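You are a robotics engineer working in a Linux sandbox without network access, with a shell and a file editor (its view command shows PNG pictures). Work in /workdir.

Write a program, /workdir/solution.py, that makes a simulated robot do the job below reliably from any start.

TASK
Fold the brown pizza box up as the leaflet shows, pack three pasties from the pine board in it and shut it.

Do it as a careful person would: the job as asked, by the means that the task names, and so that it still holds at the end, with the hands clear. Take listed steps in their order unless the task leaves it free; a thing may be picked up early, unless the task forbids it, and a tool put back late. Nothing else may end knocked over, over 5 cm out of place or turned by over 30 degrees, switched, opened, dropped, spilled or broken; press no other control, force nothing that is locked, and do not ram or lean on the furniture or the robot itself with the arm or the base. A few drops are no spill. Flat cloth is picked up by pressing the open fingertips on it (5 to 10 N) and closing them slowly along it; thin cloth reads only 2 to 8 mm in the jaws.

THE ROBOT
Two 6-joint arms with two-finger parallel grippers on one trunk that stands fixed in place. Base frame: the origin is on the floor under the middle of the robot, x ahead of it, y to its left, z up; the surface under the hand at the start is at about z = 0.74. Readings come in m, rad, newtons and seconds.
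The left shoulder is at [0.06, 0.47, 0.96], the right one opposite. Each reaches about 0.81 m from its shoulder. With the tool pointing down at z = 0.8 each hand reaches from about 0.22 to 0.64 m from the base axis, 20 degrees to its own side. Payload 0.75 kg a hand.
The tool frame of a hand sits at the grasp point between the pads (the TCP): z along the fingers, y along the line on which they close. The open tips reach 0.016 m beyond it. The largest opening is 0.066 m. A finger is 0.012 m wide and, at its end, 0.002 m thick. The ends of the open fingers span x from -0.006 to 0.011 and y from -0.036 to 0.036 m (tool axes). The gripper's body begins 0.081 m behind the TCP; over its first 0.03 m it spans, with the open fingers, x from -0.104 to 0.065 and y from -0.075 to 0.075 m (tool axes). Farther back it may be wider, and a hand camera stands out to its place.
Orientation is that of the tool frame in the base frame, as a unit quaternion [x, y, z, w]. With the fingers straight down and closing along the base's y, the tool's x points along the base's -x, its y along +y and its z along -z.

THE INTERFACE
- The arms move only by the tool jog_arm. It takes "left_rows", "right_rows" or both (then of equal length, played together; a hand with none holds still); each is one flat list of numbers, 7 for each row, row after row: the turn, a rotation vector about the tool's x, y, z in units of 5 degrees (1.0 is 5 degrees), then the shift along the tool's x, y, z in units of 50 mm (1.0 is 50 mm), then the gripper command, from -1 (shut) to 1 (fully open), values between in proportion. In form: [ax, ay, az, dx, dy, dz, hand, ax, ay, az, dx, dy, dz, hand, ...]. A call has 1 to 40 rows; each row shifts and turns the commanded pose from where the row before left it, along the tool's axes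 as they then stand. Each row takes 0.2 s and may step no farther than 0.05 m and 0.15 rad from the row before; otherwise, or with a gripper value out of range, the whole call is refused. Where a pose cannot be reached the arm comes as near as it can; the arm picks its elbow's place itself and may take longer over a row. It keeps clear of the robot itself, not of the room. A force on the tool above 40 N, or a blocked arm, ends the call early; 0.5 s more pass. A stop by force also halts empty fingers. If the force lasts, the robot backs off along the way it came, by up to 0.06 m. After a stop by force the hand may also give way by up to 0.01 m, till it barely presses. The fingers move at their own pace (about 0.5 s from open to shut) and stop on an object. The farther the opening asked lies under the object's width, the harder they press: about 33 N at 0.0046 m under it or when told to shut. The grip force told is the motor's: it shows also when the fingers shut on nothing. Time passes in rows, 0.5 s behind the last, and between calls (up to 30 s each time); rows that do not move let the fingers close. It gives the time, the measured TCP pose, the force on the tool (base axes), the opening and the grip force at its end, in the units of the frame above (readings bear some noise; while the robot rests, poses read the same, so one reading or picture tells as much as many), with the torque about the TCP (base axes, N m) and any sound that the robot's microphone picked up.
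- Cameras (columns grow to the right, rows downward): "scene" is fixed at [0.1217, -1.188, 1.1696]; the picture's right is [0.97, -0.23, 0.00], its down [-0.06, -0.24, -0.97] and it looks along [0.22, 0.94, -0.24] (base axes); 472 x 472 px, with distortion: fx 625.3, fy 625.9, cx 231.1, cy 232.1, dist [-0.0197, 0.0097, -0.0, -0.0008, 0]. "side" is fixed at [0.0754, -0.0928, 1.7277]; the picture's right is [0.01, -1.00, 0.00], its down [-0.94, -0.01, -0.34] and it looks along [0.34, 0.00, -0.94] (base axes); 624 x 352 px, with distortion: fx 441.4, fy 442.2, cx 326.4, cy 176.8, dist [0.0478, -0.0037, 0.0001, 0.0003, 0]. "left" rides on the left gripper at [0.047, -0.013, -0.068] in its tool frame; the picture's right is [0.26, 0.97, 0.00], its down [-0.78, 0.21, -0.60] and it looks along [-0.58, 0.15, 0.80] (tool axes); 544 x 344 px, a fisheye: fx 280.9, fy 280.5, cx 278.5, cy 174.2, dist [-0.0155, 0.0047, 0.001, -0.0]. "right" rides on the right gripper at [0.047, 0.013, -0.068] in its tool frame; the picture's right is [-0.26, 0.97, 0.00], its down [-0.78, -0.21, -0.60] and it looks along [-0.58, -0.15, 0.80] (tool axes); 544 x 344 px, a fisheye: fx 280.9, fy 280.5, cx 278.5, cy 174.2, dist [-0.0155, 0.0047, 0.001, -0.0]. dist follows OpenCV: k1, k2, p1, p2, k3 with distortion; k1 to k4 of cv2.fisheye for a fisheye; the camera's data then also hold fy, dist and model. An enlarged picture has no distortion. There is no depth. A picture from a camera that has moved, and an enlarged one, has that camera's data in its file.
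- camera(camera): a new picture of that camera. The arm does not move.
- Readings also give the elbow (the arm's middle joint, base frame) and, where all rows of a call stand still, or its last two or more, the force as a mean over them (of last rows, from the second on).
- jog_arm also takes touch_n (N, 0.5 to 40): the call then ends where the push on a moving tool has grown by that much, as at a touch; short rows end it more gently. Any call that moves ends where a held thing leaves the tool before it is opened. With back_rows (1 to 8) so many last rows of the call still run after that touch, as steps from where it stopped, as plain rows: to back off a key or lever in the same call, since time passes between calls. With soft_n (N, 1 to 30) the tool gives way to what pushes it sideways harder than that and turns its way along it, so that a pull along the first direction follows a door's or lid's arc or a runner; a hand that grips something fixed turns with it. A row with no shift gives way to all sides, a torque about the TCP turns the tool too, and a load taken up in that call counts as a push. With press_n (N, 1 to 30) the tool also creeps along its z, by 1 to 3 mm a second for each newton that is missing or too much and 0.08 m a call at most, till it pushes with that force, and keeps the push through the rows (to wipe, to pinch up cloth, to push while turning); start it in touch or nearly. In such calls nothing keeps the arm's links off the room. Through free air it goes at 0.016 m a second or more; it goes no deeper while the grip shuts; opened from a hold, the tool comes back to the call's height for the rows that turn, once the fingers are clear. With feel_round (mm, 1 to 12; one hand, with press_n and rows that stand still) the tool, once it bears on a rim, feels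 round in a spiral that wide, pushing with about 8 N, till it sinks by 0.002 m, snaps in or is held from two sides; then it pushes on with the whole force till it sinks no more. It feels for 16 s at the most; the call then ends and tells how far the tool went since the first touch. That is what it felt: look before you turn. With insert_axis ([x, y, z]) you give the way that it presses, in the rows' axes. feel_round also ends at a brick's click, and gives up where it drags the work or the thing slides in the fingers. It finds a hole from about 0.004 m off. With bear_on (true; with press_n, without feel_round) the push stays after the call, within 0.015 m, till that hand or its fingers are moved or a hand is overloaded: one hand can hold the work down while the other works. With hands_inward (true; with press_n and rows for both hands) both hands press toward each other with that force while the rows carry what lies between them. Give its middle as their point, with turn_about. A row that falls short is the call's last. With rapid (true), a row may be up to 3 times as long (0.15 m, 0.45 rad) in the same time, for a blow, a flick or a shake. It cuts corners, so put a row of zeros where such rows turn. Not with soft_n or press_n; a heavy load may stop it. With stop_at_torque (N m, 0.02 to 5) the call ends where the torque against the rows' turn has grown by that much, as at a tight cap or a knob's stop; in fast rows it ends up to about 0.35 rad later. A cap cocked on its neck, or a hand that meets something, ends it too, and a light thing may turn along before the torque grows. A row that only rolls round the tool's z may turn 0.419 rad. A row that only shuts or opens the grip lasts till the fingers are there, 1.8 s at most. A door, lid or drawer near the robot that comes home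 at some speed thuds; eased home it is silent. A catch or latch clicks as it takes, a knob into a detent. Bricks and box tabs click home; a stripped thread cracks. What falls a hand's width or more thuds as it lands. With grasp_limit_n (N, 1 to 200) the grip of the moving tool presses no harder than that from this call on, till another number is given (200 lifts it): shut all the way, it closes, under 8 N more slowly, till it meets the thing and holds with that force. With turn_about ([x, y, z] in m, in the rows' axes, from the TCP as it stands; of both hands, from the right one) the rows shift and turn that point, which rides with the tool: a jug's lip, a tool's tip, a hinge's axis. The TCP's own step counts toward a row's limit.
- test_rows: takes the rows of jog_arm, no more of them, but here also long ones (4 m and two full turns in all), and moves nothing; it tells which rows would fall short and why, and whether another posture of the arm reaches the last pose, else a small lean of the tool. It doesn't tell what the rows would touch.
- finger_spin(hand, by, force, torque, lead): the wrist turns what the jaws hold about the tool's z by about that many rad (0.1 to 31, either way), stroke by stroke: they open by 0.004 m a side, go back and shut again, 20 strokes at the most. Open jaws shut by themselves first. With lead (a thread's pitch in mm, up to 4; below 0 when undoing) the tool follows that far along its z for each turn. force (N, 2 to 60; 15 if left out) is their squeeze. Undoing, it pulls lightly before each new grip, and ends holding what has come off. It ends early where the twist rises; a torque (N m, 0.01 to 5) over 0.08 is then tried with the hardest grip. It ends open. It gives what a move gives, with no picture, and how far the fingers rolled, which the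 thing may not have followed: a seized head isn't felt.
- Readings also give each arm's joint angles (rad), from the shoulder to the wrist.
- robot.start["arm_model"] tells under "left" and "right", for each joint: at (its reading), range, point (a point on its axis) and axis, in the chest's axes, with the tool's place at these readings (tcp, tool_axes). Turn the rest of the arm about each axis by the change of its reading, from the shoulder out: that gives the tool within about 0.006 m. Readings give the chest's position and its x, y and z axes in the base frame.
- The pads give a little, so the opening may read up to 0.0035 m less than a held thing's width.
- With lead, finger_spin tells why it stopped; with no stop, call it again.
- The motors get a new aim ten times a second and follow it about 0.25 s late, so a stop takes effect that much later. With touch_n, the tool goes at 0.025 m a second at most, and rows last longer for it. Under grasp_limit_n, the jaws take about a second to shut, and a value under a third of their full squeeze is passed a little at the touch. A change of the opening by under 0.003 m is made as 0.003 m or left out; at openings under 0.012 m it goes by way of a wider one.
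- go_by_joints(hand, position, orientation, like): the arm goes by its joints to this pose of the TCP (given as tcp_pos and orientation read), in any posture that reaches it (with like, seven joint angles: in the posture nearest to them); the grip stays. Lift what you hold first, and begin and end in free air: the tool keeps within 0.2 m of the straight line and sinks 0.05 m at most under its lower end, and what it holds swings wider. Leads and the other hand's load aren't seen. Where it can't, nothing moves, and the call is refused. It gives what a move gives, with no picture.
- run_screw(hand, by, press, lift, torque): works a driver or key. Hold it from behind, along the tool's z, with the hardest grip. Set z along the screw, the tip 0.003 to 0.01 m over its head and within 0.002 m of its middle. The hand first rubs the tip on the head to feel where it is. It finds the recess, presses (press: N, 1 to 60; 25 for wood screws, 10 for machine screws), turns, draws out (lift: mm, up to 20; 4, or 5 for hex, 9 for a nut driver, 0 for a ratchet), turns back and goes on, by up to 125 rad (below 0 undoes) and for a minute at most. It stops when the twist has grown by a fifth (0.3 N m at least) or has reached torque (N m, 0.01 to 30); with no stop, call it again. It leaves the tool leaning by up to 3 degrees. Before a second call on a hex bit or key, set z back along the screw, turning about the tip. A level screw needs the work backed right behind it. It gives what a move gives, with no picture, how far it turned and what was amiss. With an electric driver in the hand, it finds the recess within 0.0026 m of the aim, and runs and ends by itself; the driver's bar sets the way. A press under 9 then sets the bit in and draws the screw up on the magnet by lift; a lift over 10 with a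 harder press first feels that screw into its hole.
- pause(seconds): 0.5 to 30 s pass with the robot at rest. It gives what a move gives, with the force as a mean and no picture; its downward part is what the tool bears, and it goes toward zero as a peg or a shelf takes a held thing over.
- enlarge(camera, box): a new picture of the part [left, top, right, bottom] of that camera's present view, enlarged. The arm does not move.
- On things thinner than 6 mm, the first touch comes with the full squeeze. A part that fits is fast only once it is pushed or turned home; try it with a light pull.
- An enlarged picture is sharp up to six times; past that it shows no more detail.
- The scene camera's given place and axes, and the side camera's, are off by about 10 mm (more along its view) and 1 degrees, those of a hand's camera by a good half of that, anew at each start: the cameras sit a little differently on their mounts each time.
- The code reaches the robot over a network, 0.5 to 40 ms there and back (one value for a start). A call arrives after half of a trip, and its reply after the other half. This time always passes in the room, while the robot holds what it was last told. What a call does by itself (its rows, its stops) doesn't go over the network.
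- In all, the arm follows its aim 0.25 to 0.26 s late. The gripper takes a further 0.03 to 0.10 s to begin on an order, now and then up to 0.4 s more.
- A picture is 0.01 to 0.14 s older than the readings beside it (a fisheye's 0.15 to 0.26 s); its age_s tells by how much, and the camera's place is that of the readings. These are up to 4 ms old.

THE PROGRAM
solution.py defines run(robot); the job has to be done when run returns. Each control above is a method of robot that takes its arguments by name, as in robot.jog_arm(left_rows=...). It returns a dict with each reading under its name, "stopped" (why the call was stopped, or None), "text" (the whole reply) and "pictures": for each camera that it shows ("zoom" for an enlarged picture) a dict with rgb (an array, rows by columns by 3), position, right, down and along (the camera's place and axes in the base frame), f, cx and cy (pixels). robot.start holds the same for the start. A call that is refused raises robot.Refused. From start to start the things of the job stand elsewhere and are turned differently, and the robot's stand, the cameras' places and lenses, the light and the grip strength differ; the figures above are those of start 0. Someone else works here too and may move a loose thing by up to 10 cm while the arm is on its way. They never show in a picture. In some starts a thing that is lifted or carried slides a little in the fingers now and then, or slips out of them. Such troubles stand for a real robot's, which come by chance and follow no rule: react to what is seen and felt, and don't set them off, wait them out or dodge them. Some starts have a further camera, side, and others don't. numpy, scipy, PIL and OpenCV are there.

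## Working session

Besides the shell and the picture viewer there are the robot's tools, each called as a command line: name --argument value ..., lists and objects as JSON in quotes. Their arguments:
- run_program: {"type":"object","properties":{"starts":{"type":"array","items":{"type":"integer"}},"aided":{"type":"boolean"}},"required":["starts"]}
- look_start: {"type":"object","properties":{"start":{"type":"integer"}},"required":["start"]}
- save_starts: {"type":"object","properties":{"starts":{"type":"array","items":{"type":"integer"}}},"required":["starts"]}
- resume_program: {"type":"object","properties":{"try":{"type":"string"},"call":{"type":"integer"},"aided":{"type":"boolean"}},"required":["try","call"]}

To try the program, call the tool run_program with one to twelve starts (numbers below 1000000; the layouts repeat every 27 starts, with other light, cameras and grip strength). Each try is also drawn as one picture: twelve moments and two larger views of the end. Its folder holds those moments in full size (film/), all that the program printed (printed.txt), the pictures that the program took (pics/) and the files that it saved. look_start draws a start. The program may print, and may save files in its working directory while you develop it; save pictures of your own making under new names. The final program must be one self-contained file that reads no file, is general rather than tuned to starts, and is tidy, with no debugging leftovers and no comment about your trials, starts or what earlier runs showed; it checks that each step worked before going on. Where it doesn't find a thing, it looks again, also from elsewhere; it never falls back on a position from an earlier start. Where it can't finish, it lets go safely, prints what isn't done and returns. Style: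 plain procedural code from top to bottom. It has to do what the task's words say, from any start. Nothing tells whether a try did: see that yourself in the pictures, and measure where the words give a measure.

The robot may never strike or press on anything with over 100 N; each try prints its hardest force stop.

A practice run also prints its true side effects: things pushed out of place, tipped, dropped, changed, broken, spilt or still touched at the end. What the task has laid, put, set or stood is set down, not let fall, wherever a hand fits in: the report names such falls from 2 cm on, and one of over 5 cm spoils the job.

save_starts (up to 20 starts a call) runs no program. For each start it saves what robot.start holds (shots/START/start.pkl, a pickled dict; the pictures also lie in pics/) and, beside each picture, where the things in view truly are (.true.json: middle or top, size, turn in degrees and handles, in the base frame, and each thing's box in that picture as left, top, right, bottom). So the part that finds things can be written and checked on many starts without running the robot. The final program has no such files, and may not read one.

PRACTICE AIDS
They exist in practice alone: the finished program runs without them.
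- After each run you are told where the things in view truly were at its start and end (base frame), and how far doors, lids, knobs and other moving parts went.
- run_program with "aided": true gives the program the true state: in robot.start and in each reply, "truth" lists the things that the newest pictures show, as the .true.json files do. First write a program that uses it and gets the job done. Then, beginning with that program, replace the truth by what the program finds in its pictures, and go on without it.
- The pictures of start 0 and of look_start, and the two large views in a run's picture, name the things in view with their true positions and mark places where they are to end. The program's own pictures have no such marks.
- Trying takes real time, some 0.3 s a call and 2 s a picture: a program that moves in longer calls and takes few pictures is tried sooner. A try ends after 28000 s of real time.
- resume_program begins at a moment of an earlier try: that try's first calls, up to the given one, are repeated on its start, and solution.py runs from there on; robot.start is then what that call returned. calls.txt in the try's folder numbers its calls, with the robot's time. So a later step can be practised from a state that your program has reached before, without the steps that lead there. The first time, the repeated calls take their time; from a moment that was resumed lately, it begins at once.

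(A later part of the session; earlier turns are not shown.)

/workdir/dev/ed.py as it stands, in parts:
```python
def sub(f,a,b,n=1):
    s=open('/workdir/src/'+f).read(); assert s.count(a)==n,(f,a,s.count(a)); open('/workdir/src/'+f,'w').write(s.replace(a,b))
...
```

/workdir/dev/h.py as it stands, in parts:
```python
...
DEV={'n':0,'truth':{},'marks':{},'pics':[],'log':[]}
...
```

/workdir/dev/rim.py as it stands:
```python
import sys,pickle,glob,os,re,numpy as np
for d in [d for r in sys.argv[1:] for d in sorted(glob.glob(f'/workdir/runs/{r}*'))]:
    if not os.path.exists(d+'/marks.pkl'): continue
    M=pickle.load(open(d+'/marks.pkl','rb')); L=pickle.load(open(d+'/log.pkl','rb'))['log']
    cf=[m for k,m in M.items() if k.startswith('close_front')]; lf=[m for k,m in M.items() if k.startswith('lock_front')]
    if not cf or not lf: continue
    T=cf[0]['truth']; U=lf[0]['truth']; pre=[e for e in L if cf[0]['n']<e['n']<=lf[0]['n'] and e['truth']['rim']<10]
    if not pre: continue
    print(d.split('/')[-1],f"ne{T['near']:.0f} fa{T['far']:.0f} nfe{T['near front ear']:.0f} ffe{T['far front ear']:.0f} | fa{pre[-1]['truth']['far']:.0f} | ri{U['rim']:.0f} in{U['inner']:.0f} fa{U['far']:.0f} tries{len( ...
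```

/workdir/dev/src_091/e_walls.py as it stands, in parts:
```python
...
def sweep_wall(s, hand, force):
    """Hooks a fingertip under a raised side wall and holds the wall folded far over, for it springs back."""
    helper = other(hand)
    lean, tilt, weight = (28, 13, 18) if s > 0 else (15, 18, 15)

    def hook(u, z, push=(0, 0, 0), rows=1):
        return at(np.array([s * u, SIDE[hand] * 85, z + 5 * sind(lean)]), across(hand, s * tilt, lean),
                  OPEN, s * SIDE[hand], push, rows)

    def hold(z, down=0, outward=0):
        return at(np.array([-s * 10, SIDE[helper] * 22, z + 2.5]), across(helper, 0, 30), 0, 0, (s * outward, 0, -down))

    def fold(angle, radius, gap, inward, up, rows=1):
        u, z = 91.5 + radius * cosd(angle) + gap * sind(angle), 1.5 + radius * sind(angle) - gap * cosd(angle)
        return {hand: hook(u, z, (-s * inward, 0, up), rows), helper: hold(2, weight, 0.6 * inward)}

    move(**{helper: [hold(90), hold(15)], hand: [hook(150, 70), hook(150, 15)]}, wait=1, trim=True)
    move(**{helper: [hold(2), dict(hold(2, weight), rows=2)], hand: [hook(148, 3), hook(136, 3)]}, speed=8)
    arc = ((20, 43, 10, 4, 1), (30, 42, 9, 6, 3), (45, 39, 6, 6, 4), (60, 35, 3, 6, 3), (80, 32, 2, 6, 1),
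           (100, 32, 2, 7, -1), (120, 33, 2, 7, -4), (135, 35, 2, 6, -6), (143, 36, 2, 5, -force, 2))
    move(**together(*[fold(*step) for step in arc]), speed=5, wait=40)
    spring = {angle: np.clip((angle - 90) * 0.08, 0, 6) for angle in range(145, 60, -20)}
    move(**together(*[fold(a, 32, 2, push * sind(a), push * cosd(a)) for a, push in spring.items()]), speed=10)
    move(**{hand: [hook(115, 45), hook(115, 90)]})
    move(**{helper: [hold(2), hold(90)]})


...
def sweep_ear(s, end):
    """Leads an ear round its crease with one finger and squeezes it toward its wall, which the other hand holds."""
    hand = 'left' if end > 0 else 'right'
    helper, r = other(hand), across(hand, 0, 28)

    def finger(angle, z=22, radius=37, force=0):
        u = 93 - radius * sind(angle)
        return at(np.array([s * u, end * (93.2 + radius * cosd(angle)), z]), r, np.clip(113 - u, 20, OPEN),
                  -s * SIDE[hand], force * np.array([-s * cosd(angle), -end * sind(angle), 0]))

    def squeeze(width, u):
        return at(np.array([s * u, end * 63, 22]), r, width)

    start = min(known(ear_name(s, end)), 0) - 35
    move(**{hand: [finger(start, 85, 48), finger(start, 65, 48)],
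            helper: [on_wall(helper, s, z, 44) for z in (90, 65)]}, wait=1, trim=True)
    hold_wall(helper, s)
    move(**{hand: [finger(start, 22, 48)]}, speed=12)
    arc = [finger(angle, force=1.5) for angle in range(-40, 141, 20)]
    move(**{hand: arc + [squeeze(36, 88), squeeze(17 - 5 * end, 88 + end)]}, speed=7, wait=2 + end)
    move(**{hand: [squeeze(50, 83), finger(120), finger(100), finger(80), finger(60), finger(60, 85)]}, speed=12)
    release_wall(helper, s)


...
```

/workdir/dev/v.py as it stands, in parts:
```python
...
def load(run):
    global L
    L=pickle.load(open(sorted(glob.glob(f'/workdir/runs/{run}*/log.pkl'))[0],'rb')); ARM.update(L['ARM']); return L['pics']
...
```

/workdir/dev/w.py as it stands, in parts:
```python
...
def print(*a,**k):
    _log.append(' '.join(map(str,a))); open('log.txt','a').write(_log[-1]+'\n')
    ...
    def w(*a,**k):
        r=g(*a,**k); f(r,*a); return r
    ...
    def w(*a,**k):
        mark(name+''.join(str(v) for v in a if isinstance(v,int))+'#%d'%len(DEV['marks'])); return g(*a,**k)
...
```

```bash
cd /workdir && python - <<'EOF'
import sys; sys.path.insert(0,'dev')
from ed import *
sub('e_walls.py','''    lean, tilt, weight = (28, 13, 18) if s > 0 else (15, 18, 15)''','''    lean, tilt, weight, last = (28, 13, 18, 150) if s > 0 else (15, 18, 15, 143)''')
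sub('e_walls.py','(143, 36, 2, 5, -force, 2)','(last, 36, 2, 5, -force, 2)')
sub('e_walls.py','squeeze(17 - 5 * end, 88 + end)','squeeze(16 - 4 * end, 88 + end)')
EOF
cat > solution.py <<'EOF'
exec(open('/workdir/dev/h.py').read()); exec(open('/workdir/dev/w.py').read())
DEV['quiet']=1
def fold_back(): raise SystemError
EOF
```

```text
(no output)
```

run_program --starts '[418,5,1,14]' --aided true

```text
start 418: the program ran to its end; ended at 317 s after 167 calls; force stops 0; side effects: none; picture: runs/095_start418/film.png
truly, at the start (base frame, m): brown pizza box middle [0.432, 0.007, 0.741], turned 26.0 degrees; pasty middle [0.331, -0.316, 0.764], turned -90.0 degrees; brown pizza box inside top [0.431, 0.008, 0.743], turned 26.0 degrees; pasty middle [0.411, -0.309, 0.764], turned -82.0 degrees; pasty middle [0.251, -0.323, 0.764], turned -79.0 degrees; brown pizza box left side middle [0.328, -0.044, 0.741], turned to 0.0 degrees (shut 90.0, open 0.0); brown pizza box left back ear middle [0.276, 0.064, 0.741], turned to 0.0 degrees (shut 90.0, open 0.0); brown pizza box back wall middle [0.379, 0.115, 0.741], turned to -0.0 degrees (shut 90.0, open 0.0); brown pizza box left front ear middle [0.382, -0.154, 0.741], turned to -0.0 degrees (shut 90.0, open 0.0); brown pizza box left lid wing middle [0.232, 0.176, 0.741], turned to 0.0 degrees (shut 90.0, open 0.0); brown pizza box front wall middle [0.485, -0.102, 0.741], turned to -0.0 degrees (shut 90.0, open 0.0); brown pizza box wall top middle [0.497, -0.127, 0.741], turned to -0.0 degrees (shut 90.0, open 0.0); brown pizza box lid middle [0.329, 0.219, 0.741], turned to 0.0 degrees (shut 90.0, open 0.0); pine board middle [0.331, -0.316, 0.746], turned -85.0 degrees; brown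 pizza box inner wall middle [0.509, -0.151, 0.741], turned to 0.0 degrees (shut 90.0, open 0.0); brown pizza box right side middle [0.536, 0.057, 0.741], turned to 0.0 degrees (shut 90.0, open 0.0)
truly, at the end (base frame, m): brown pizza box middle [0.413, 0.019, 0.742], turned 2.0 degrees; pasty middle [0.331, -0.316, 0.764], turned -90.0 degrees; brown pizza box inside top [0.413, 0.021, 0.743], turned 2.0 degrees; pasty middle [0.411, -0.309, 0.764], turned -82.0 degrees; pasty middle [0.251, -0.323, 0.764], turned -79.0 degrees; brown pizza box wall top middle [0.417, -0.074, 0.79], turned to 88.4 degrees (shut 90.0, open 0.0); brown pizza box left front ear middle [0.354, -0.076, 0.766], turned to 89.6 degrees (shut 90.0, open 0.0); brown pizza box front wall middle [0.417, -0.077, 0.766], turned to 89.4 degrees (shut 90.0, open 0.0); brown pizza box left back ear middle [0.345, 0.11, 0.766], turned to 89.7 degrees (shut 90.0, open 0.0); brown pizza box inner wall middle [0.417, -0.07, 0.766], turned to 90.7 degrees (shut 90.0, open 0.0); brown pizza box back wall middle [0.408, 0.14, 0.742], turned to -0.1 degrees (shut 90.0, open 0.0); brown pizza box lid middle [0.404, 0.256, 0.741], turned to 0.1 degrees (shut 90.0, open 0.0); brown pizza box right back ear middle [0.474, 0.116, 0.766], turned to 88.1 degrees (shut 90.0, open 0.0); brown pizza box right front ear middle [0.479, -0.071, 0.766], turned to 89.6 degrees (shut 90.0, open 0.0); brown pizza box left lid wing middle [0.298, 0.255, 0.742], turned to 0.3 degrees (shut 90.0, open 0.0); brown pizza box right lid wing middle [0.509, 0.263, 0.742], turned to 0.3 degrees (shut 90.0, open 0.0)
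truly, parts that move: brown pizza box left side turns from 90 (shut) to 0 (open) degrees: 0 at the start, 0 to 146 on the way, 89.1 at the end; brown pizza box left back ear turns from 90 (shut) to 0 (open) degrees: 0 at the start, -27.5 to 168.5 on the way, 89.7 at the end; brown pizza box back wall turns from 90 (shut) to 0 (open) degrees: -0 at the start, -0.2 to 3 on the way, -0.1 at the end; brown pizza box left front ear turns from 90 (shut) to 0 (open) degrees: -0 at the start, -27.2 to 157.1 on the way, 89.6 at the end; brown pizza box left lid wing turns from 90 (shut) to 0 (open) degrees: 0 at the start, 0 to 0.4 on the way, 0.3 at the end; brown pizza box front wall turns from 90 (shut) to 0 (open) degrees: -0 at the start, -0 to 90.6 on the way, 89.4 at the end; brown pizza box wall top turns from 90 (shut) to 0 (open) degrees: -0 at the start, -0 to 90.2 on the way, 88.4 at the end; brown pizza box lid turns from 90 (shut) to 0 (open) degrees: 0 at the start, -0.3 to 0.2 on the way, 0.1 at the end

start 5: the program ran to its end; ended at 331 s after 174 calls; force stops 0; side effects: none; picture: runs/095_start5/film.png
truly, at the start (base frame, m): brown pizza box middle [0.423, 0.028, 0.741], turned 24.0 degrees; pasty middle [0.372, -0.309, 0.764], turned -108.0 degrees; brown pizza box inside top [0.422, 0.03, 0.743], turned 24.0 degrees; pasty middle [0.445, -0.341, 0.764], turned -119.0 degrees; pasty middle [0.519, -0.373, 0.764], turned -111.0 degrees; pine board middle [0.445, -0.341, 0.746], turned -114.0 degrees; brown pizza box left front ear middle [0.366, -0.13, 0.741], turned to -0.0 degrees (shut 90.0, open 0.0); brown pizza box inner wall middle [0.493, -0.132, 0.741], turned to 0.0 degrees (shut 90.0, open 0.0); brown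 pizza box wall top middle [0.482, -0.107, 0.741], turned to -0.0 degrees (shut 90.0, open 0.0); brown pizza box left side middle [0.317, -0.018, 0.741], turned to 0.0 degrees (shut 90.0, open 0.0); brown pizza box front wall middle [0.471, -0.082, 0.741], turned to -0.0 degrees (shut 90.0, open 0.0); brown pizza box left back ear middle [0.269, 0.092, 0.741], turned to 0.0 degrees (shut 90.0, open 0.0); brown pizza box back wall middle [0.374, 0.139, 0.741], turned to -0.0 degrees (shut 90.0, open 0.0); brown pizza box left lid wing middle [0.23, 0.206, 0.741], turned to 0.0 degrees (shut 90.0, open 0.0); brown pizza box right front ear middle [0.577, -0.038, 0.741], turned to -0.0 degrees (shut 90.0, open 0.0); brown pizza box lid middle [0.328, 0.245, 0.741], turned to 0.0 degrees (shut 90.0, open 0.0)
truly, at the end (base frame, m): brown pizza box middle [0.412, 0.021, 0.741], turned 1.0 degrees; pasty middle [0.372, -0.309, 0.764], turned -108.0 degrees; brown pizza box inside top [0.412, 0.023, 0.743], turned 1.0 degrees; pasty middle [0.445, -0.341, 0.764], turned -119.0 degrees; pasty middle [0.519, -0.373, 0.764], turned -111.0 degrees; brown pizza box wall top middle [0.413, -0.073, 0.79], turned to 89.2 degrees (shut 90.0, open 0.0); brown pizza box left back ear middle [0.346, 0.114, 0.766], turned to 89.7 degrees (shut 90.0, open 0.0); brown pizza box front wall middle [0.413, -0.076, 0.766], turned to 89.4 degrees (shut 90.0, open 0.0); brown pizza box left front ear middle [0.35, -0.073, 0.766], turned to 89.6 degrees (shut 90.0, open 0.0); brown pizza box inner wall middle [0.413, -0.069, 0.766], turned to 89.9 degrees (shut 90.0, open 0.0); brown pizza box back wall middle [0.411, 0.142, 0.741], turned to 0.0 degrees (shut 90.0, open 0.0); brown pizza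 box lid middle [0.409, 0.257, 0.741], turned to -0.0 degrees (shut 90.0, open 0.0); brown pizza box right back ear middle [0.476, 0.115, 0.766], turned to 90.2 degrees (shut 90.0, open 0.0); brown pizza box right front ear middle [0.475, -0.072, 0.766], turned to 89.6 degrees (shut 90.0, open 0.0); brown pizza box left lid wing middle [0.304, 0.259, 0.742], turned to 0.5 degrees (shut 90.0, open 0.0); brown pizza box left side middle [0.32, 0.02, 0.766], turned to 89.2 degrees (shut 90.0, open 0.0)
truly, parts that move: brown pizza box left front ear turns from 90 (shut) to 0 (open) degrees: -0 at the start, -26.9 to 154.8 on the way, 89.6 at the end; brown pizza box inner wall turns from 90 (shut) to 0 (open) degrees: 0 at the start, 0 to 112.1 on the way, 89.9 at the end; brown pizza box wall top turns from 90 (shut) to 0 (open) degrees: -0 at the start, -0.1 to 95.3 on the way, 89.2 at the end; brown pizza box left side turns from 90 (shut) to 0 (open) degrees: 0 at the start, 0 to 146.1 on the way, 89.2 at the end; brown pizza box front wall turns from 90 (shut) to 0 (open) degrees: -0 at the start, -0 to 90.6 on the way, 89.4 at the end; brown pizza box left back ear turns from 90 (shut) to 0 (open) degrees: 0 at the start, -27.6 to 168.6 on the way, 89.7 at the end; brown pizza box back wall turns from 90 (shut) to 0 (open) degrees: -0 at the start, -0.2 to 2.7 on the way, 0 at the end; brown pizza box left lid wing turns from 90 (shut) to 0 (open) degrees: 0 at the start, 0 to 0.6 on the way, 0.5 at the end

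start 1: the program ran to its end; ended at 348 s after 183 calls; force stops 0; side effects: none; picture: runs/095_start1/film.png
truly, at the start (base frame, m): brown pizza box middle [0.329, -0.002, 0.741], turned -23.0 degrees; pasty middle [0.537, -0.321, 0.764], turned -74.0 degrees; brown pizza box inside top [0.33, -0.001, 0.743], turned -23.0 degrees; pasty middle [0.381, -0.356, 0.764], turned -71.0 degrees; pasty middle [0.459, -0.338, 0.764], turned -82.0 degrees; brown pizza box left side middle [0.223, 0.044, 0.741], turned to 0.0 degrees (shut 90.0, open 0.0); brown pizza box front wall middle [0.281, -0.113, 0.741], turned to -0.0 degrees (shut 90.0, open 0.0); brown pizza box wall top middle [0.27, -0.138, 0.741], turned to -0.0 degrees (shut 90.0, open 0.0); brown pizza box left front ear middle [0.175, -0.069, 0.741], turned to -0.0 degrees (shut 90.0, open 0.0); brown pizza box inner wall middle [0.26, -0.163, 0.741], turned to 0.0 degrees (shut 90.0, open 0.0); brown pizza box right side middle [0.435, -0.048, 0.741], turned to 0.0 degrees (shut 90.0, open 0.0); brown pizza box back wall middle [0.377, 0.109, 0.741], turned to -0.0 degrees (shut 90.0, open 0.0); brown pizza box left back ear middle [0.271, 0.154, 0.741], turned to 0.0 degrees (shut 90.0, open 0.0); brown pizza box right front ear middle [0.387, -0.16, 0.741], turned to -0.0 degrees (shut 90.0, open 0.0); brown pizza box right back ear middle [0.483, 0.062, 0.741], turned to 0.0 degrees (shut 90.0, open 0.0); pine board middle [0.459, -0.338, 0.746], turned -77.0 degrees
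truly, at the end (base frame, m): brown pizza box middle [0.404, 0.021, 0.742], turned 2.0 degrees; pasty middle [0.537, -0.321, 0.764], turned -74.0 degrees; brown pizza box inside top [0.404, 0.023, 0.743], turned 2.0 degrees; pasty middle [0.381, -0.356, 0.764], turned -71.0 degrees; pasty middle [0.459, -0.338, 0.764], turned -82.0 degrees; brown pizza box wall top middle [0.408, -0.072, 0.79], turned to 88.7 degrees (shut 90.0, open 0.0); brown pizza box left back ear middle [0.336, 0.112, 0.766], turned to 89.2 degrees (shut 90.0, open 0.0); brown pizza box left front ear middle [0.345, -0.075, 0.766], turned to 89.6 degrees (shut 90.0, open 0.0); brown pizza box front wall middle [0.408, -0.076, 0.766], turned to 89.4 degrees (shut 90.0, open 0.0); brown pizza box inner wall middle [0.407, -0.069, 0.766], turned to 90.5 degrees (shut 90.0, open 0.0); brown pizza box back wall middle [0.4, 0.142, 0.742], turned to -0.2 degrees (shut 90.0, open 0.0); brown pizza box lid middle [0.396, 0.257, 0.741], turned to 0.1 degrees (shut 90.0, open 0.0); brown pizza box right back ear middle [0.466, 0.116, 0.766], turned to 90.3 degrees (shut 90.0, open 0.0); brown pizza box right front ear middle [0.47, -0.07, 0.766], turned to 89.6 degrees (shut 90.0, open 0.0); brown pizza box left lid wing middle [0.29, 0.257, 0.742], turned to 0.4 degrees (shut 90.0, open 0.0); brown pizza box right lid wing middle [0.502, 0.264, 0.742], turned to 0.5 degrees (shut 90.0, open 0.0)
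truly, parts that move: brown pizza box left side turns from 90 (shut) to 0 (open) degrees: 0 at the start, 0 to 142.2 on the way, 89.1 at the end; brown pizza box front wall turns from 90 (shut) to 0 (open) degrees: -0 at the start, -0 to 90.5 on the way, 89.4 at the end; brown pizza box wall top turns from 90 (shut) to 0 (open) degrees: -0 at the start, -0 to 97.4 on the way, 88.7 at the end; brown pizza box left front ear turns from 90 (shut) to 0 (open) degrees: -0 at the start, -17 to 155.6 on the way, 89.6 at the end; brown pizza box inner wall turns from 90 (shut) to 0 (open) degrees: 0 at the start, 0 to 109.6 on the way, 90.5 at the end; brown pizza box right side turns from 90 (shut) to 0 (open) degrees: 0 at the start, 0 to 143.1 on the way, 89.1 at the end; brown pizza box back wall turns from 90 (shut) to 0 (open) degrees: -0 at the start, -0.4 to 2.4 on the way, -0.2 at the end; brown pizza box left back ear turns from 90 (shut) to 0 (open) degrees: 0 at the start, -16.9 to 166.6 on the way, 89.2 at the end

start 14: the program ran to its end; ended at 328 s after 173 calls; force stops 0; side effects: none; picture: runs/095_start14/film.png
truly, at the start (base frame, m): brown pizza box middle [0.333, -0.034, 0.741], turned 9.0 degrees; pasty middle [0.434, -0.317, 0.764], turned -95.0 degrees; brown pizza box inside top [0.333, -0.032, 0.743], turned 9.0 degrees; pasty middle [0.514, -0.316, 0.764], turned -87.0 degrees; pasty middle [0.354, -0.317, 0.764], turned -84.0 degrees; brown pizza box back wall middle [0.315, 0.085, 0.741], turned to -0.0 degrees (shut 90.0, open 0.0); brown pizza box right side middle [0.448, -0.016, 0.741], turned to 0.0 degrees (shut 90.0, open 0.0); brown pizza box right back ear middle [0.429, 0.103, 0.741], turned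 to 0.0 degrees (shut 90.0, open 0.0); pine board middle [0.434, -0.317, 0.746], turned -90.0 degrees; brown pizza box left side middle [0.219, -0.052, 0.741], turned to 0.0 degrees (shut 90.0, open 0.0); brown pizza box left back ear middle [0.201, 0.067, 0.741], turned to 0.0 degrees (shut 90.0, open 0.0); brown pizza box front wall middle [0.352, -0.153, 0.741], turned to -0.0 degrees (shut 90.0, open 0.0); brown pizza box lid middle [0.297, 0.2, 0.741], turned to 0.0 degrees (shut 90.0, open 0.0); brown pizza box right front ear middle [0.466, -0.137, 0.741], turned to -0.0 degrees (shut 90.0, open 0.0); brown pizza box wall top middle [0.356, -0.18, 0.741], turned to -0.0 degrees (shut 90.0, open 0.0); brown pizza box right lid wing middle [0.401, 0.219, 0.741], turned to 0.0 degrees (shut 90.0, open 0.0)
truly, at the end (base frame, m): brown pizza box middle [0.41, 0.018, 0.742], turned -2.0 degrees; pasty middle [0.434, -0.317, 0.764], turned -95.0 degrees; brown pizza box inside top [0.41, 0.02, 0.743], turned -2.0 degrees; pasty middle [0.514, -0.316, 0.764], turned -87.0 degrees; pasty middle [0.354, -0.317, 0.764], turned -84.0 degrees; brown pizza box wall top middle [0.407, -0.076, 0.79], turned to 89.4 degrees (shut 90.0, open 0.0); brown pizza box left back ear middle [0.348, 0.114, 0.766], turned to 87.7 degrees (shut 90.0, open 0.0); brown pizza box front wall middle [0.407, -0.079, 0.766], turned to 89.4 degrees (shut 90.0, open 0.0); brown pizza box left front ear middle [0.345, -0.074, 0.766], turned to 89.6 degrees (shut 90.0, open 0.0); brown pizza box inner wall middle [0.407, -0.072, 0.766], turned to 89.7 degrees (shut 90.0, open 0.0); brown pizza box back wall middle [0.413, 0.139, 0.742], turned to -0.1 degrees (shut 90.0, open 0.0); brown pizza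 box lid middle [0.416, 0.254, 0.741], turned to 0.0 degrees (shut 90.0, open 0.0); brown pizza box right front ear middle [0.47, -0.077, 0.766], turned to 89.6 degrees (shut 90.0, open 0.0); brown pizza box right back ear middle [0.477, 0.11, 0.766], turned to 89.1 degrees (shut 90.0, open 0.0); brown pizza box left lid wing middle [0.31, 0.26, 0.742], turned to 0.3 degrees (shut 90.0, open 0.0); brown pizza box left side middle [0.318, 0.02, 0.766], turned to 89.5 degrees (shut 90.0, open 0.0)
truly, parts that move: brown pizza box back wall turns from 90 (shut) to 0 (open) degrees: -0 at the start, -0.1 to 2.6 on the way, -0.1 at the end; brown pizza box right side turns from 90 (shut) to 0 (open) degrees: 0 at the start, 0 to 143.4 on the way, 89.2 at the end; brown pizza box right back ear turns from 90 (shut) to 0 (open) degrees: 0 at the start, -20 to 170.3 on the way, 89.1 at the end; brown pizza box left side turns from 90 (shut) to 0 (open) degrees: 0 at the start, 0 to 149.8 on the way, 89.5 at the end; brown pizza box left back ear turns from 90 (shut) to 0 (open) degrees: 0 at the start, -41 to 165.2 on the way, 87.7 at the end; brown pizza box front wall turns from 90 (shut) to 0 (open) degrees: -0 at the start, -0 to 90.5 on the way, 89.4 at the end; brown pizza box lid turns from 90 (shut) to 0 (open) degrees: 0 at the start, -0.2 to 0.1 on the way, 0 at the end; brown pizza box right front ear turns from 90 (shut) to 0 (open) degrees: -0 at the start, -20 to 162.4 on the way, 89.6 at the end
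```

```bash
cd /workdir && python dev/rim.py 095; grep -h '!!' runs/095*/log.txt | cut -c1-100; python - <<'EOF'
import pickle,glob,numpy as np
for d in sorted(glob.glob('/workdir/runs/095*')):
    M=pickle.load(open(d+'/marks.pkl','rb')); L=pickle.load(open(d+'/log.pkl','rb'))['log']
    for k,m in M.items():
        if k.startswith('sweep_wall1'):
            print(d[-8:],[(e['truth']['far'],np.round(e['r']['left_force']).tolist(),np.round(e['r']['right_force']).tolist()) for e in L if m['n']+3<=e['n']<=m['n']+5])
EOF
```

```text
095_start1 ne84 fa85 nfe83 ffe84 | fa84 | ri97 in37 fa90 tries1 ey2
095_start14 ne89 fa85 nfe82 ffe84 | fa84 | ri92 in42 fa90 tries1 ey0
095_start418 ne87 fa84 nfe84 ffe83 | fa83 | ri84 in52 fa89 tries1 ey4
095_start5 ne87 fa84 nfe83 ffe88 | fa84 | ri95 in42 fa90 tries1 ey2
  !! 161 stopped in row 30 (right hand): the held thing left the tool; the commanded pose is now the
  !! 172 heard: click, click
  !! 156 stopped in row 8 (right hand): the held thing left the tool; the commanded pose is now the 
  !! 162 heard: click, click
  !! 149 stopped in row 30 (right hand): the held thing left the tool; the commanded pose is now the
  !! 156 heard: click, click
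  !! 155 stopped in row 30 (right hand): the held thing left the tool; the commanded pose is now the
  !! 157 stopped in row 6 (right hand): the held thing left the tool; the commanded pose is now the 
  !! 163 heard: click, click
5_start1 [(142.4, [13.0, -6.0, 5.0], [-8.0, -3.0, 24.0]), (143.1, [11.0, -5.0, 4.0], [-8.0, -2.0, 24.0]), (84.5, [-7.0, 4.0, 2.0], [-1.0, -0.0, 22.0])]
_start14 [(142.4, [11.0, -4.0, 5.0], [-5.0, -2.0, 26.0]), (143.4, [10.0, -4.0, 4.0], [-5.0, -1.0, 26.0]), (84.6, [-7.0, 3.0, 2.0], [-2.0, -2.0, 25.0])]
start418 [(142.1, [11.0, -4.0, 4.0], [-5.0, -2.0, 23.0]), (142.7, [10.0, -4.0, 5.0], [-6.0, -2.0, 23.0]), (84.3, [-8.0, 3.0, 2.0], [-0.0, -0.0, 23.0])]
5_start5 [(142.1, [12.0, -7.0, 4.0], [-9.0, -4.0, 26.0]), (142.7, [12.0, -4.0, 4.0], [-9.0, -4.0, 26.0]), (84.3, [-8.0, 4.0, 1.0], [-3.0, -0.0, 23.0])]
```

```bash
cd /workdir; ls; ls src dev; wc -l src/*.py; diff -r src dev/src_091
```

```text
__pycache__
dev
leaf.png
m_scene0.png
m_scene1.png
m_scene2.png
m_side0.png
m_side1.png
m_side2.png
pics
runs
shots
solution.py
src
start0
summ.py
t.png
tops0.png
tops1.png
dev:
__pycache__
an.py
cal1.py
cal12.pkl
cal2.py
cal8.pkl
cam.py
crop.py
dev_solution.py
e2.py
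ears.py
ed.py
f1.py
f2.py
fmax.py
fr.py
geo.py
h.py
kin.py
lg.py
mont.py
mosaic.py
off.py
p.py
pr.py
reach.py
rim.py
sl.py
solution_066.py
solution_073.py
solution_078.py
solution_091.py
src_054
src_059
src_065
src_067
src_070
src_073
src_078
src_091
step.py
sysid.py
sysid2.py
sysid3.py
t1.py
t2.py
t3.py
t4.py
t5.py
t6.py
t7.py
t8.py
t9.py
tops.py
true_poses.npy
v.py
vb.py
vis.py
w.py
wg.py
wg2.py
x.py

src:
a_base.py
b_arms.py
c_sight.py
d_start.py
e_walls.py
f_front.py
g_lid.py
i_pack.py
k_shut.py
m_run.py
  167 src/a_base.py
  221 src/b_arms.py
  250 src/c_sight.py
   79 src/d_start.py
  208 src/e_walls.py
   92 src/f_front.py
  119 src/g_lid.py
  209 src/i_pack.py
  107 src/k_shut.py
   26 src/m_run.py
 1478 total
diff -r src/e_walls.py dev/src_091/e_walls.py
90c90
<     lean, tilt, weight, last = (28, 13, 18, 150) if s > 0 else (15, 18, 15, 143)
---
>     lean, tilt, weight = (28, 13, 18) if s > 0 else (15, 18, 15)
106c106
<            (100, 32, 2, 7, -1), (120, 33, 2, 7, -4), (135, 35, 2, 6, -6), (last, 36, 2, 5, -force, 2))
---
>            (100, 32, 2, 7, -1), (120, 33, 2, 7, -4), (135, 35, 2, 6, -6), (143, 36, 2, 5, -force, 2))
193c193
<     move(**{hand: arc + [squeeze(36, 88), squeeze(16 - 4 * end, 88 + end)]}, speed=7, wait=2 + end)
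---
>     move(**{hand: arc + [squeeze(36, 88), squeeze(17 - 5 * end, 88 + end)]}, speed=7, wait=2 + end)
diff -r src/g_lid.py dev/src_091/g_lid.py
66c66
<                     fork(69, 16, 1, push=2), fork(68, 0, 0, rows=3)), speed=4, wait=10)
---
>                     fork(69, 16, 1, push=2), fork(68, 0, 0, rows=3)), speed=4, wait=14)
```

```bash
cd /workdir; cat src/e_walls.py src/f_front.py
```

```text
# ---------------------------------------------------------------- the side walls and their ears

def other(hand):
    return 'left' if hand == 'right' else 'right'


def wall_name(s):
    return 'far' if s > 0 else 'near'


def ear_name(s, end):
    return wall_name(s) + (' back ear' if end > 0 else ' front ear')


def lookout(hand, rise=0):
    """Where a hand looks at the box from; a raised lid calls for higher places."""
    x, y = np.clip(known('x'), 330, 435), max(SIDE[hand] * known('y'), -30)
    if known('back') < 15:
        return mirror_pose(hand, x - 35, y + 170, 130 + rise, across(hand, 0, 5))
    if known('lid') > 20:
        return mirror_pose(hand, x - 35, y + 250 + SIDE[hand] * 70, 190 + rise, across(hand, 0, 10))
    if hand == 'right':
        return mirror_pose(hand, x - 15, y + 10 + rise, 200 + rise, across(hand, 0, 15))
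    return mirror_pose(hand, x - 40, y + 300 - rise, 300, lengthwise(hand, 0, 20))


def judge(pictures, outcomes, spread, search=None):
    """Keeps the outcome (crease -> angle) that fits the pictures best; tells whether all of them agree with it."""
    before, fits = dict(EST), []
    for outcome in outcomes or [{}]:
        EST.update(x=before['x'].copy(), P=before['P'].copy())
        for name, angle in outcome.items():
            expect(name, angle, spread)
        scores = [look(picture, None if i else search) for i, picture in enumerate(pictures)]
        if min(scores) > 0:
            fits.append((sum(scores), dict(EST)))
    EST.update(max(fits, key=lambda fit: fit[0], default=(0, before))[1])
    return bool(fits)


def inspect(*outcomes, spread=10):
    """Looks at the box with both hands; if it is not where it should be, searches for it, also from higher up."""
    for rise in (0, 60):
        move(**{h: [lookout(h, rise)] for h in HANDS}, wait=2, trim=True)
        loosen(6, 3)
        pictures, search = [snapshot(hand) for hand in HANDS], (140, known('yaw') + np.arange(-32, 33, 4))
        if judge(pictures, outcomes, spread) or judge(pictures[::-1], outcomes, spread, search):
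            return
    raise Trouble('the box was not recognised')


def prise_wall(s, hand, firmer):
    """Pinches a flat side wall between its edge and the bottom and rolls the hand, so that the wall stays raised.

    The other hand lifts the edge first, which lets this hand take it well up on the pad. The inner fingertips hold
    by friction alone, and a hand that rolls toward the robot bears on them less, so it is told to push harder.
    """
    helper = other(hand)
    leans = {hand: 16 - 4 * s, helper: 25 + 5 * s}
    touch, closing, rolling, squeeze = (18, 24, 24, 10) if s > 0 else (8, 12, 9, 13)
    closing, rolling = closing + firmer, rolling + firmer

    def pinch(h, z, roll, width, force=0, grip=None, u=81, v=72, rows=1):
        waypoint = at(np.array([s * u, SIDE[h] * v, z + 5 * sind(leans[h]) + roll / 12]), across(h, -s * roll, leans[h]),
                      width, -s * SIDE[h], (0, 0, -force), rows)
        return dict(waypoint, w=grip or width)

    move(**{h: [pinch(h, 70, -2.5, 64), pinch(h, 15, -2.5, 64)] for h in HANDS}, wait=1, trim=True)
    move(**{h: [pinch(h, 2, -2.5, 64), pinch(h, 2, -2.5, 64, touch if h == helper else 6, rows=2)]
            for h in HANDS}, speed=10)
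    move(**{helper: [pinch(helper, 2, -2.5, 59, touch, 44)]}, wait=4, grasp_limit_n=10)
    move(**{helper: [pinch(helper, 2, roll, 59, rolling, 44) for roll in (-2, 6.5)],
            hand: [pinch(hand, 2, -2, 64, 6), pinch(hand, 2, 0, 64, closing)]}, spin=2.5)
    move(**{hand: [pinch(hand, 2, 0, 57, closing, 36)]}, wait=4, grasp_limit_n=squeeze)
    eased = opening(helper) + 3
    move(**{helper: [pinch(helper, 2, 6.5, 59, touch, eased)]}, wait=1)
    u = 81
    for roll in (12, 26, 40):
        move(**{hand: [pinch(hand, 2, roll, opening(hand), rolling, 36, u)]}, spin=3, wait=8 * (roll == 40))
        u = np.clip(s * tip(hand, -s * SIDE[hand])[0], 81, 88)
    width, aside = min(opening(hand) + 12, OPEN), pinch(hand, 60, 0, OPEN, v=100)
    move(**{hand: [pinch(hand, 2, 40, width, u=u, rows=3), pinch(hand, 20, 40, width, u=u), aside],
            helper: [pinch(helper, 2, 6.5, 59, force, eased) for force in (touch, touch, 0)]}, speed=10)
    move(**{helper: [pinch(helper, 20, 6.5, 59, 0, eased), pinch(helper, 60, 0, OPEN)], hand: [aside]}, grasp_limit_n=200)


def sweep_wall(s, hand, force):
    """Hooks a fingertip under a raised side wall and holds the wall folded far over, for it springs back."""
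    helper = other(hand)
    lean, tilt, weight, last = (28, 13, 18, 150) if s > 0 else (15, 18, 15, 143)

    def hook(u, z, push=(0, 0, 0), rows=1):
        return at(np.array([s * u, SIDE[hand] * 85, z + 5 * sind(lean)]), across(hand, s * tilt, lean),
                  OPEN, s * SIDE[hand], push, rows)

    def hold(z, down=0, outward=0):
        return at(np.array([-s * 10, SIDE[helper] * 22, z + 2.5]), across(helper, 0, 30), 0, 0, (s * outward, 0, -down))

    def fold(angle, radius, gap, inward, up, rows=1):
        u, z = 91.5 + radius * cosd(angle) + gap * sind(angle), 1.5 + radius * sind(angle) - gap * cosd(angle)
        return {hand: hook(u, z, (-s * inward, 0, up), rows), helper: hold(2, weight, 0.6 * inward)}

    move(**{helper: [hold(90), hold(15)], hand: [hook(150, 70), hook(150, 15)]}, wait=1, trim=True)
    move(**{helper: [hold(2), dict(hold(2, weight), rows=2)], hand: [hook(148, 3), hook(136, 3)]}, speed=8)
    arc = ((20, 43, 10, 4, 1), (30, 42, 9, 6, 3), (45, 39, 6, 6, 4), (60, 35, 3, 6, 3), (80, 32, 2, 6, 1),
           (100, 32, 2, 7, -1), (120, 33, 2, 7, -4), (135, 35, 2, 6, -6), (last, 36, 2, 5, -force, 2))
    move(**together(*[fold(*step) for step in arc]), speed=5, wait=40)
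    spring = {angle: np.clip((angle - 90) * 0.08, 0, 6) for angle in range(145, 60, -20)}
    move(**together(*[fold(a, 32, 2, push * sind(a), push * cosd(a)) for a, push in spring.items()]), speed=10)
    move(**{hand: [hook(115, 45), hook(115, 90)]})
    move(**{helper: [hold(2), hold(90)]})


def raise_wall(s):
    """Folds a side wall up, with the blank at the distance from the robot at which the hands can do so."""
    name, hand, force = wall_name(s), 'left' if s > 0 else 'right', 9
    for tries in range(8):
        if known(name) > 82:
            return
        (shift_box if s > 0 else slide_blank)(416 - 23 * s, 20)
        if known(name) < 14:
            attempt(prise_wall, s, hand, 2.5 * (tries % 3))
            inspect({name: 25}, {name: 0})
        else:
            attempt(sweep_wall, s, hand, force)
            inspect({name: 85, ear_name(s, -1): -10, ear_name(s, 1): -10}, {name: known(name)})
            force = min(force + 4, 18)
    raise Trouble(f'the {name} side wall does not stay up')


def on_wall(hand, s, z=24, width=0, force=(0, 0, 0), pitch=0, rows=1):
    """A waypoint for the hand that holds the box by a side wall, leaving room for the other hand."""
    v = SIDE[hand] * (55 if known('front') < 80 else 45)
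    return at(np.array([s * 92, v, z]), across(hand, s, 22 + pitch), width, 0, force, rows)


def check_grip(hand, what, layers=1):
    if not -2.1 < opening(hand) - layers * CARD < 2.1 * layers:
        raise Trouble(f'{what} is not in the jaws')


def hold_wall(hand, s, force=12):
    """Takes hold of a side wall from above and presses the box onto the table with it."""
    move(**{hand: [on_wall(hand, s, width=44), on_wall(hand, s, rows=3)]}, speed=12, wait=2)
    check_grip(hand, f'the {wall_name(s)} side wall')
    move(**{hand: [on_wall(hand, s, force=(0, 0, -force), rows=2)]})


def release_wall(hand, s):
    move(**{hand: [on_wall(hand, s), on_wall(hand, s, width=30, rows=3), on_wall(hand, s, 90, 30)]}, speed=15)


def shift_box(x, y):
    """Slides the box by a side wall till it stands square to the robot at x, y."""
    hand = 'left' if known('back') < 15 else 'right'

    def drag(s):
        aside = {'right': [mirror_pose('right', 350, 260, 160, across('right', 0, 5))]} if hand == 'left' else {}
        move(**{hand: [on_wall(hand, s, z, 44) for z in (130, 65)]}, **aside, wait=1, trim=True)
        hold_wall(hand, s, 0)
        for name, value in (('x', x), ('y', y), ('yaw', 0)):
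            expect(name, value)
        move(**{hand: [on_wall(hand, s)]}, speed=8, spin=2, wait=1)
        release_wall(hand, s)

    for _ in range(5):
        if not misplaced(x, y, 12, 4):
            return
        attempt(drag, 1 if known('x') < 350 and known('far') > 75 else -1)
        inspect()
    raise Trouble('the box does not slide')


def sweep_ear(s, end):
    """Leads an ear round its crease with one finger and squeezes it toward its wall, which the other hand holds."""
    hand = 'left' if end > 0 else 'right'
    helper, r = other(hand), across(hand, 0, 28)

    def finger(angle, z=22, radius=37, force=0):
        u = 93 - radius * sind(angle)
        return at(np.array([s * u, end * (93.2 + radius * cosd(angle)), z]), r, np.clip(113 - u, 20, OPEN),
                  -s * SIDE[hand], force * np.array([-s * cosd(angle), -end * sind(angle), 0]))

    def squeeze(width, u):
        return at(np.array([s * u, end * 63, 22]), r, width)

    start = min(known(ear_name(s, end)), 0) - 35
    move(**{hand: [finger(start, 85, 48), finger(start, 65, 48)],
            helper: [on_wall(helper, s, z, 44) for z in (90, 65)]}, wait=1, trim=True)
    hold_wall(helper, s)
    move(**{hand: [finger(start, 22, 48)]}, speed=12)
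    arc = [finger(angle, force=1.5) for angle in range(-40, 141, 20)]
    move(**{hand: arc + [squeeze(36, 88), squeeze(16 - 4 * end, 88 + end)]}, speed=7, wait=2 + end)
    move(**{hand: [squeeze(50, 83), finger(120), finger(100), finger(80), finger(60), finger(60, 85)]}, speed=12)
    release_wall(helper, s)


def fold_ear(s, end):
    name = ear_name(s, end)
    for _ in range(3):
        shift_box(402 - 8 * s, 20)
        attempt(sweep_ear, s, end)
        inspect({name: 86 + 3 * end}, {name: known(name)}, spread=4)
        if known(name) > 65:
            return
    raise Trouble(f'the {name} does not stay folded')


# ---------------------------------------------------------------- the front wall

def front_finger(finger, v, z, lean, width, push=(0, 0)):
    """Both hands' waypoints: a right fingertip (-1 outer, 1 inner) at work, the left hand holding the box against it."""
    return {'right': at(np.array([-35, v, z]), lengthwise('right', 0, lean), width, finger, (0, *push)),
            'left': on_wall('left', -1, force=(0, -0.6 * push[0], -14))}


def lift_front():
    """Tips the box by its near wall, slips a finger under the front edge and sweeps the front wall up."""
    def hook(v, z, push=(0, 0)):
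        return front_finger(-1, v, z, 35, OPEN, push)

    move(left=[on_wall('left', -1, z, 44) for z in (90, 65)],
         right=[hook(-214, z)['right'] for z in (90, 45)], wait=1, trim=True)
    hold_wall('left', -1, 0)
    move(left=[on_wall('left', -1, 34, pitch=6)], right=[hook(-214, 5)['right']], speed=8, spin=2, wait=1)
    move(right=[hook(-182, 5)['right']], speed=8)
    move(left=[on_wall('left', -1), on_wall('left', -1, force=(0, 0, -14), rows=2)], speed=4, spin=2)
    move(**together(hook(-160, 7, (2, 0)), hook(-138, 12, (2, 0)), hook(-125, 25, (3, 2)), hook(-112, 36, (4, 1)),
                    hook(-103, 38, (4, 0))), speed=6, wait=12)
    move(**together(hook(-125, 30), hook(-160, 35), hook(-200, 45), hook(-235, 60)), speed=12)


def roll_front():
    """Rolls the inner wall over the ears with one finger, while the other one keeps the front wall up."""
    if known('rim') < 25:
        path = [(1, -200, 54, 25, 24), (1, -160, 54, 25, 24), (1, -130, 62, 25, 30, (2, 0)), (1, -115, 72, 25, 40, (2, 0)),
                (1, -100, 78, 27, 50, (2, 0)), (1, -80, 73, 30, 54, (3, -2)), (1, -72, 64, 30, 52, (2, -3))]
    else:
        path = [(-1, -200, 30, 45, 60), (-1, -170, 22, 45, 60), (-1, -125, 25, 45, 60, (2, 0)),
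                (-1, -100, 30, 42, 56, (3, 0))]
    path += [(1, -62, 55, 27, 44, (2, -4)), (1, -61, 42, 20, 42, (1, -4)), (1, -65, 31, 10, 36, (0, -3)),
             (1, -70, 24, 2, 30, (0, -1))]
    move(**together(*[front_finger(*step) for step in path[:2]]), speed=15)
    move(**together(*[front_finger(*step) for step in path[2:]]), speed=6, spin=3)


def lock_front():
    """Pinches the doubled wall and rocks the hand: one way drags the tabs over the bottom, the other into their slots."""
    def pinch(z, width, lean, grip=None, rows=1):
        waypoint = at(np.array([-35, -98, z]), lengthwise('right', 0, lean), width, -1, rows=rows)
        return dict(waypoint, w=width if grip is None else grip)

    move(right=[pinch(22, 35, -5), pinch(14, 33, -5), pinch(5, 31, -5)], speed=4, wait=1)
    move(right=[pinch(6, 26, -5, 0, 2)], wait=6)
    clicks = NOW['clicks']
    for _ in range(5):
        for lean in (2, 9, 1, -7):
            move(right=[pinch(7, opening('right'), lean, 0)], spin=2, wait=3)
        if NOW['clicks'] > clicks:
            break
    move(right=[pinch(7, 9, -2, 0), dict(pinch(7, 9, -2), w=36, rows=3), dict(pinch(90, 9, 0), w=36)], speed=15)


def press_rim():
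    """Presses on top of the front wall, which clicks the tabs into their slots."""
    def finger(z, force=0, rows=1):
        return at(np.array([0, -90, z]), across('right', 0, 0), 0, 0, (0, 0, -force), rows)

    move(right=[finger(90), finger(62)], wait=1, trim=True)
    move(right=[finger(52), finger(51, 24, 6)], speed=5, wait=2)
    move(right=[finger(52), finger(90)])


def close_front():
    if known('front') < 25:
        lift_front()
    else:
        move(left=[on_wall('left', -1, z, 44) for z in (90, 65)],
             right=[front_finger(1, -200, 90, 25, 24)['right']], wait=1, trim=True)
        hold_wall('left', -1)
    roll_front()
    lock_front()
    release_wall('left', -1)


def fold_front():
    locked, sprung = dict(front=90, rim=90, inner=90), dict(front=52, rim=52, inner=60)
    unrolled = [dict(front=50, rim=50, inner=30), dict(front=48, rim=2, inner=2), dict(front=0, rim=0, inner=0)]
    for _ in range(4):
        shift_box(400, 20)
        attempt(close_front)
        inspect(locked, sprung, *unrolled, spread=4)
        if known('front') > 80:
            attempt(press_rim)
            inspect(locked, sprung, spread=1)
            if known('front') > 80 and NOW['clicks'] > 0:
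                return
    raise Trouble('the front wall does not lock')
```

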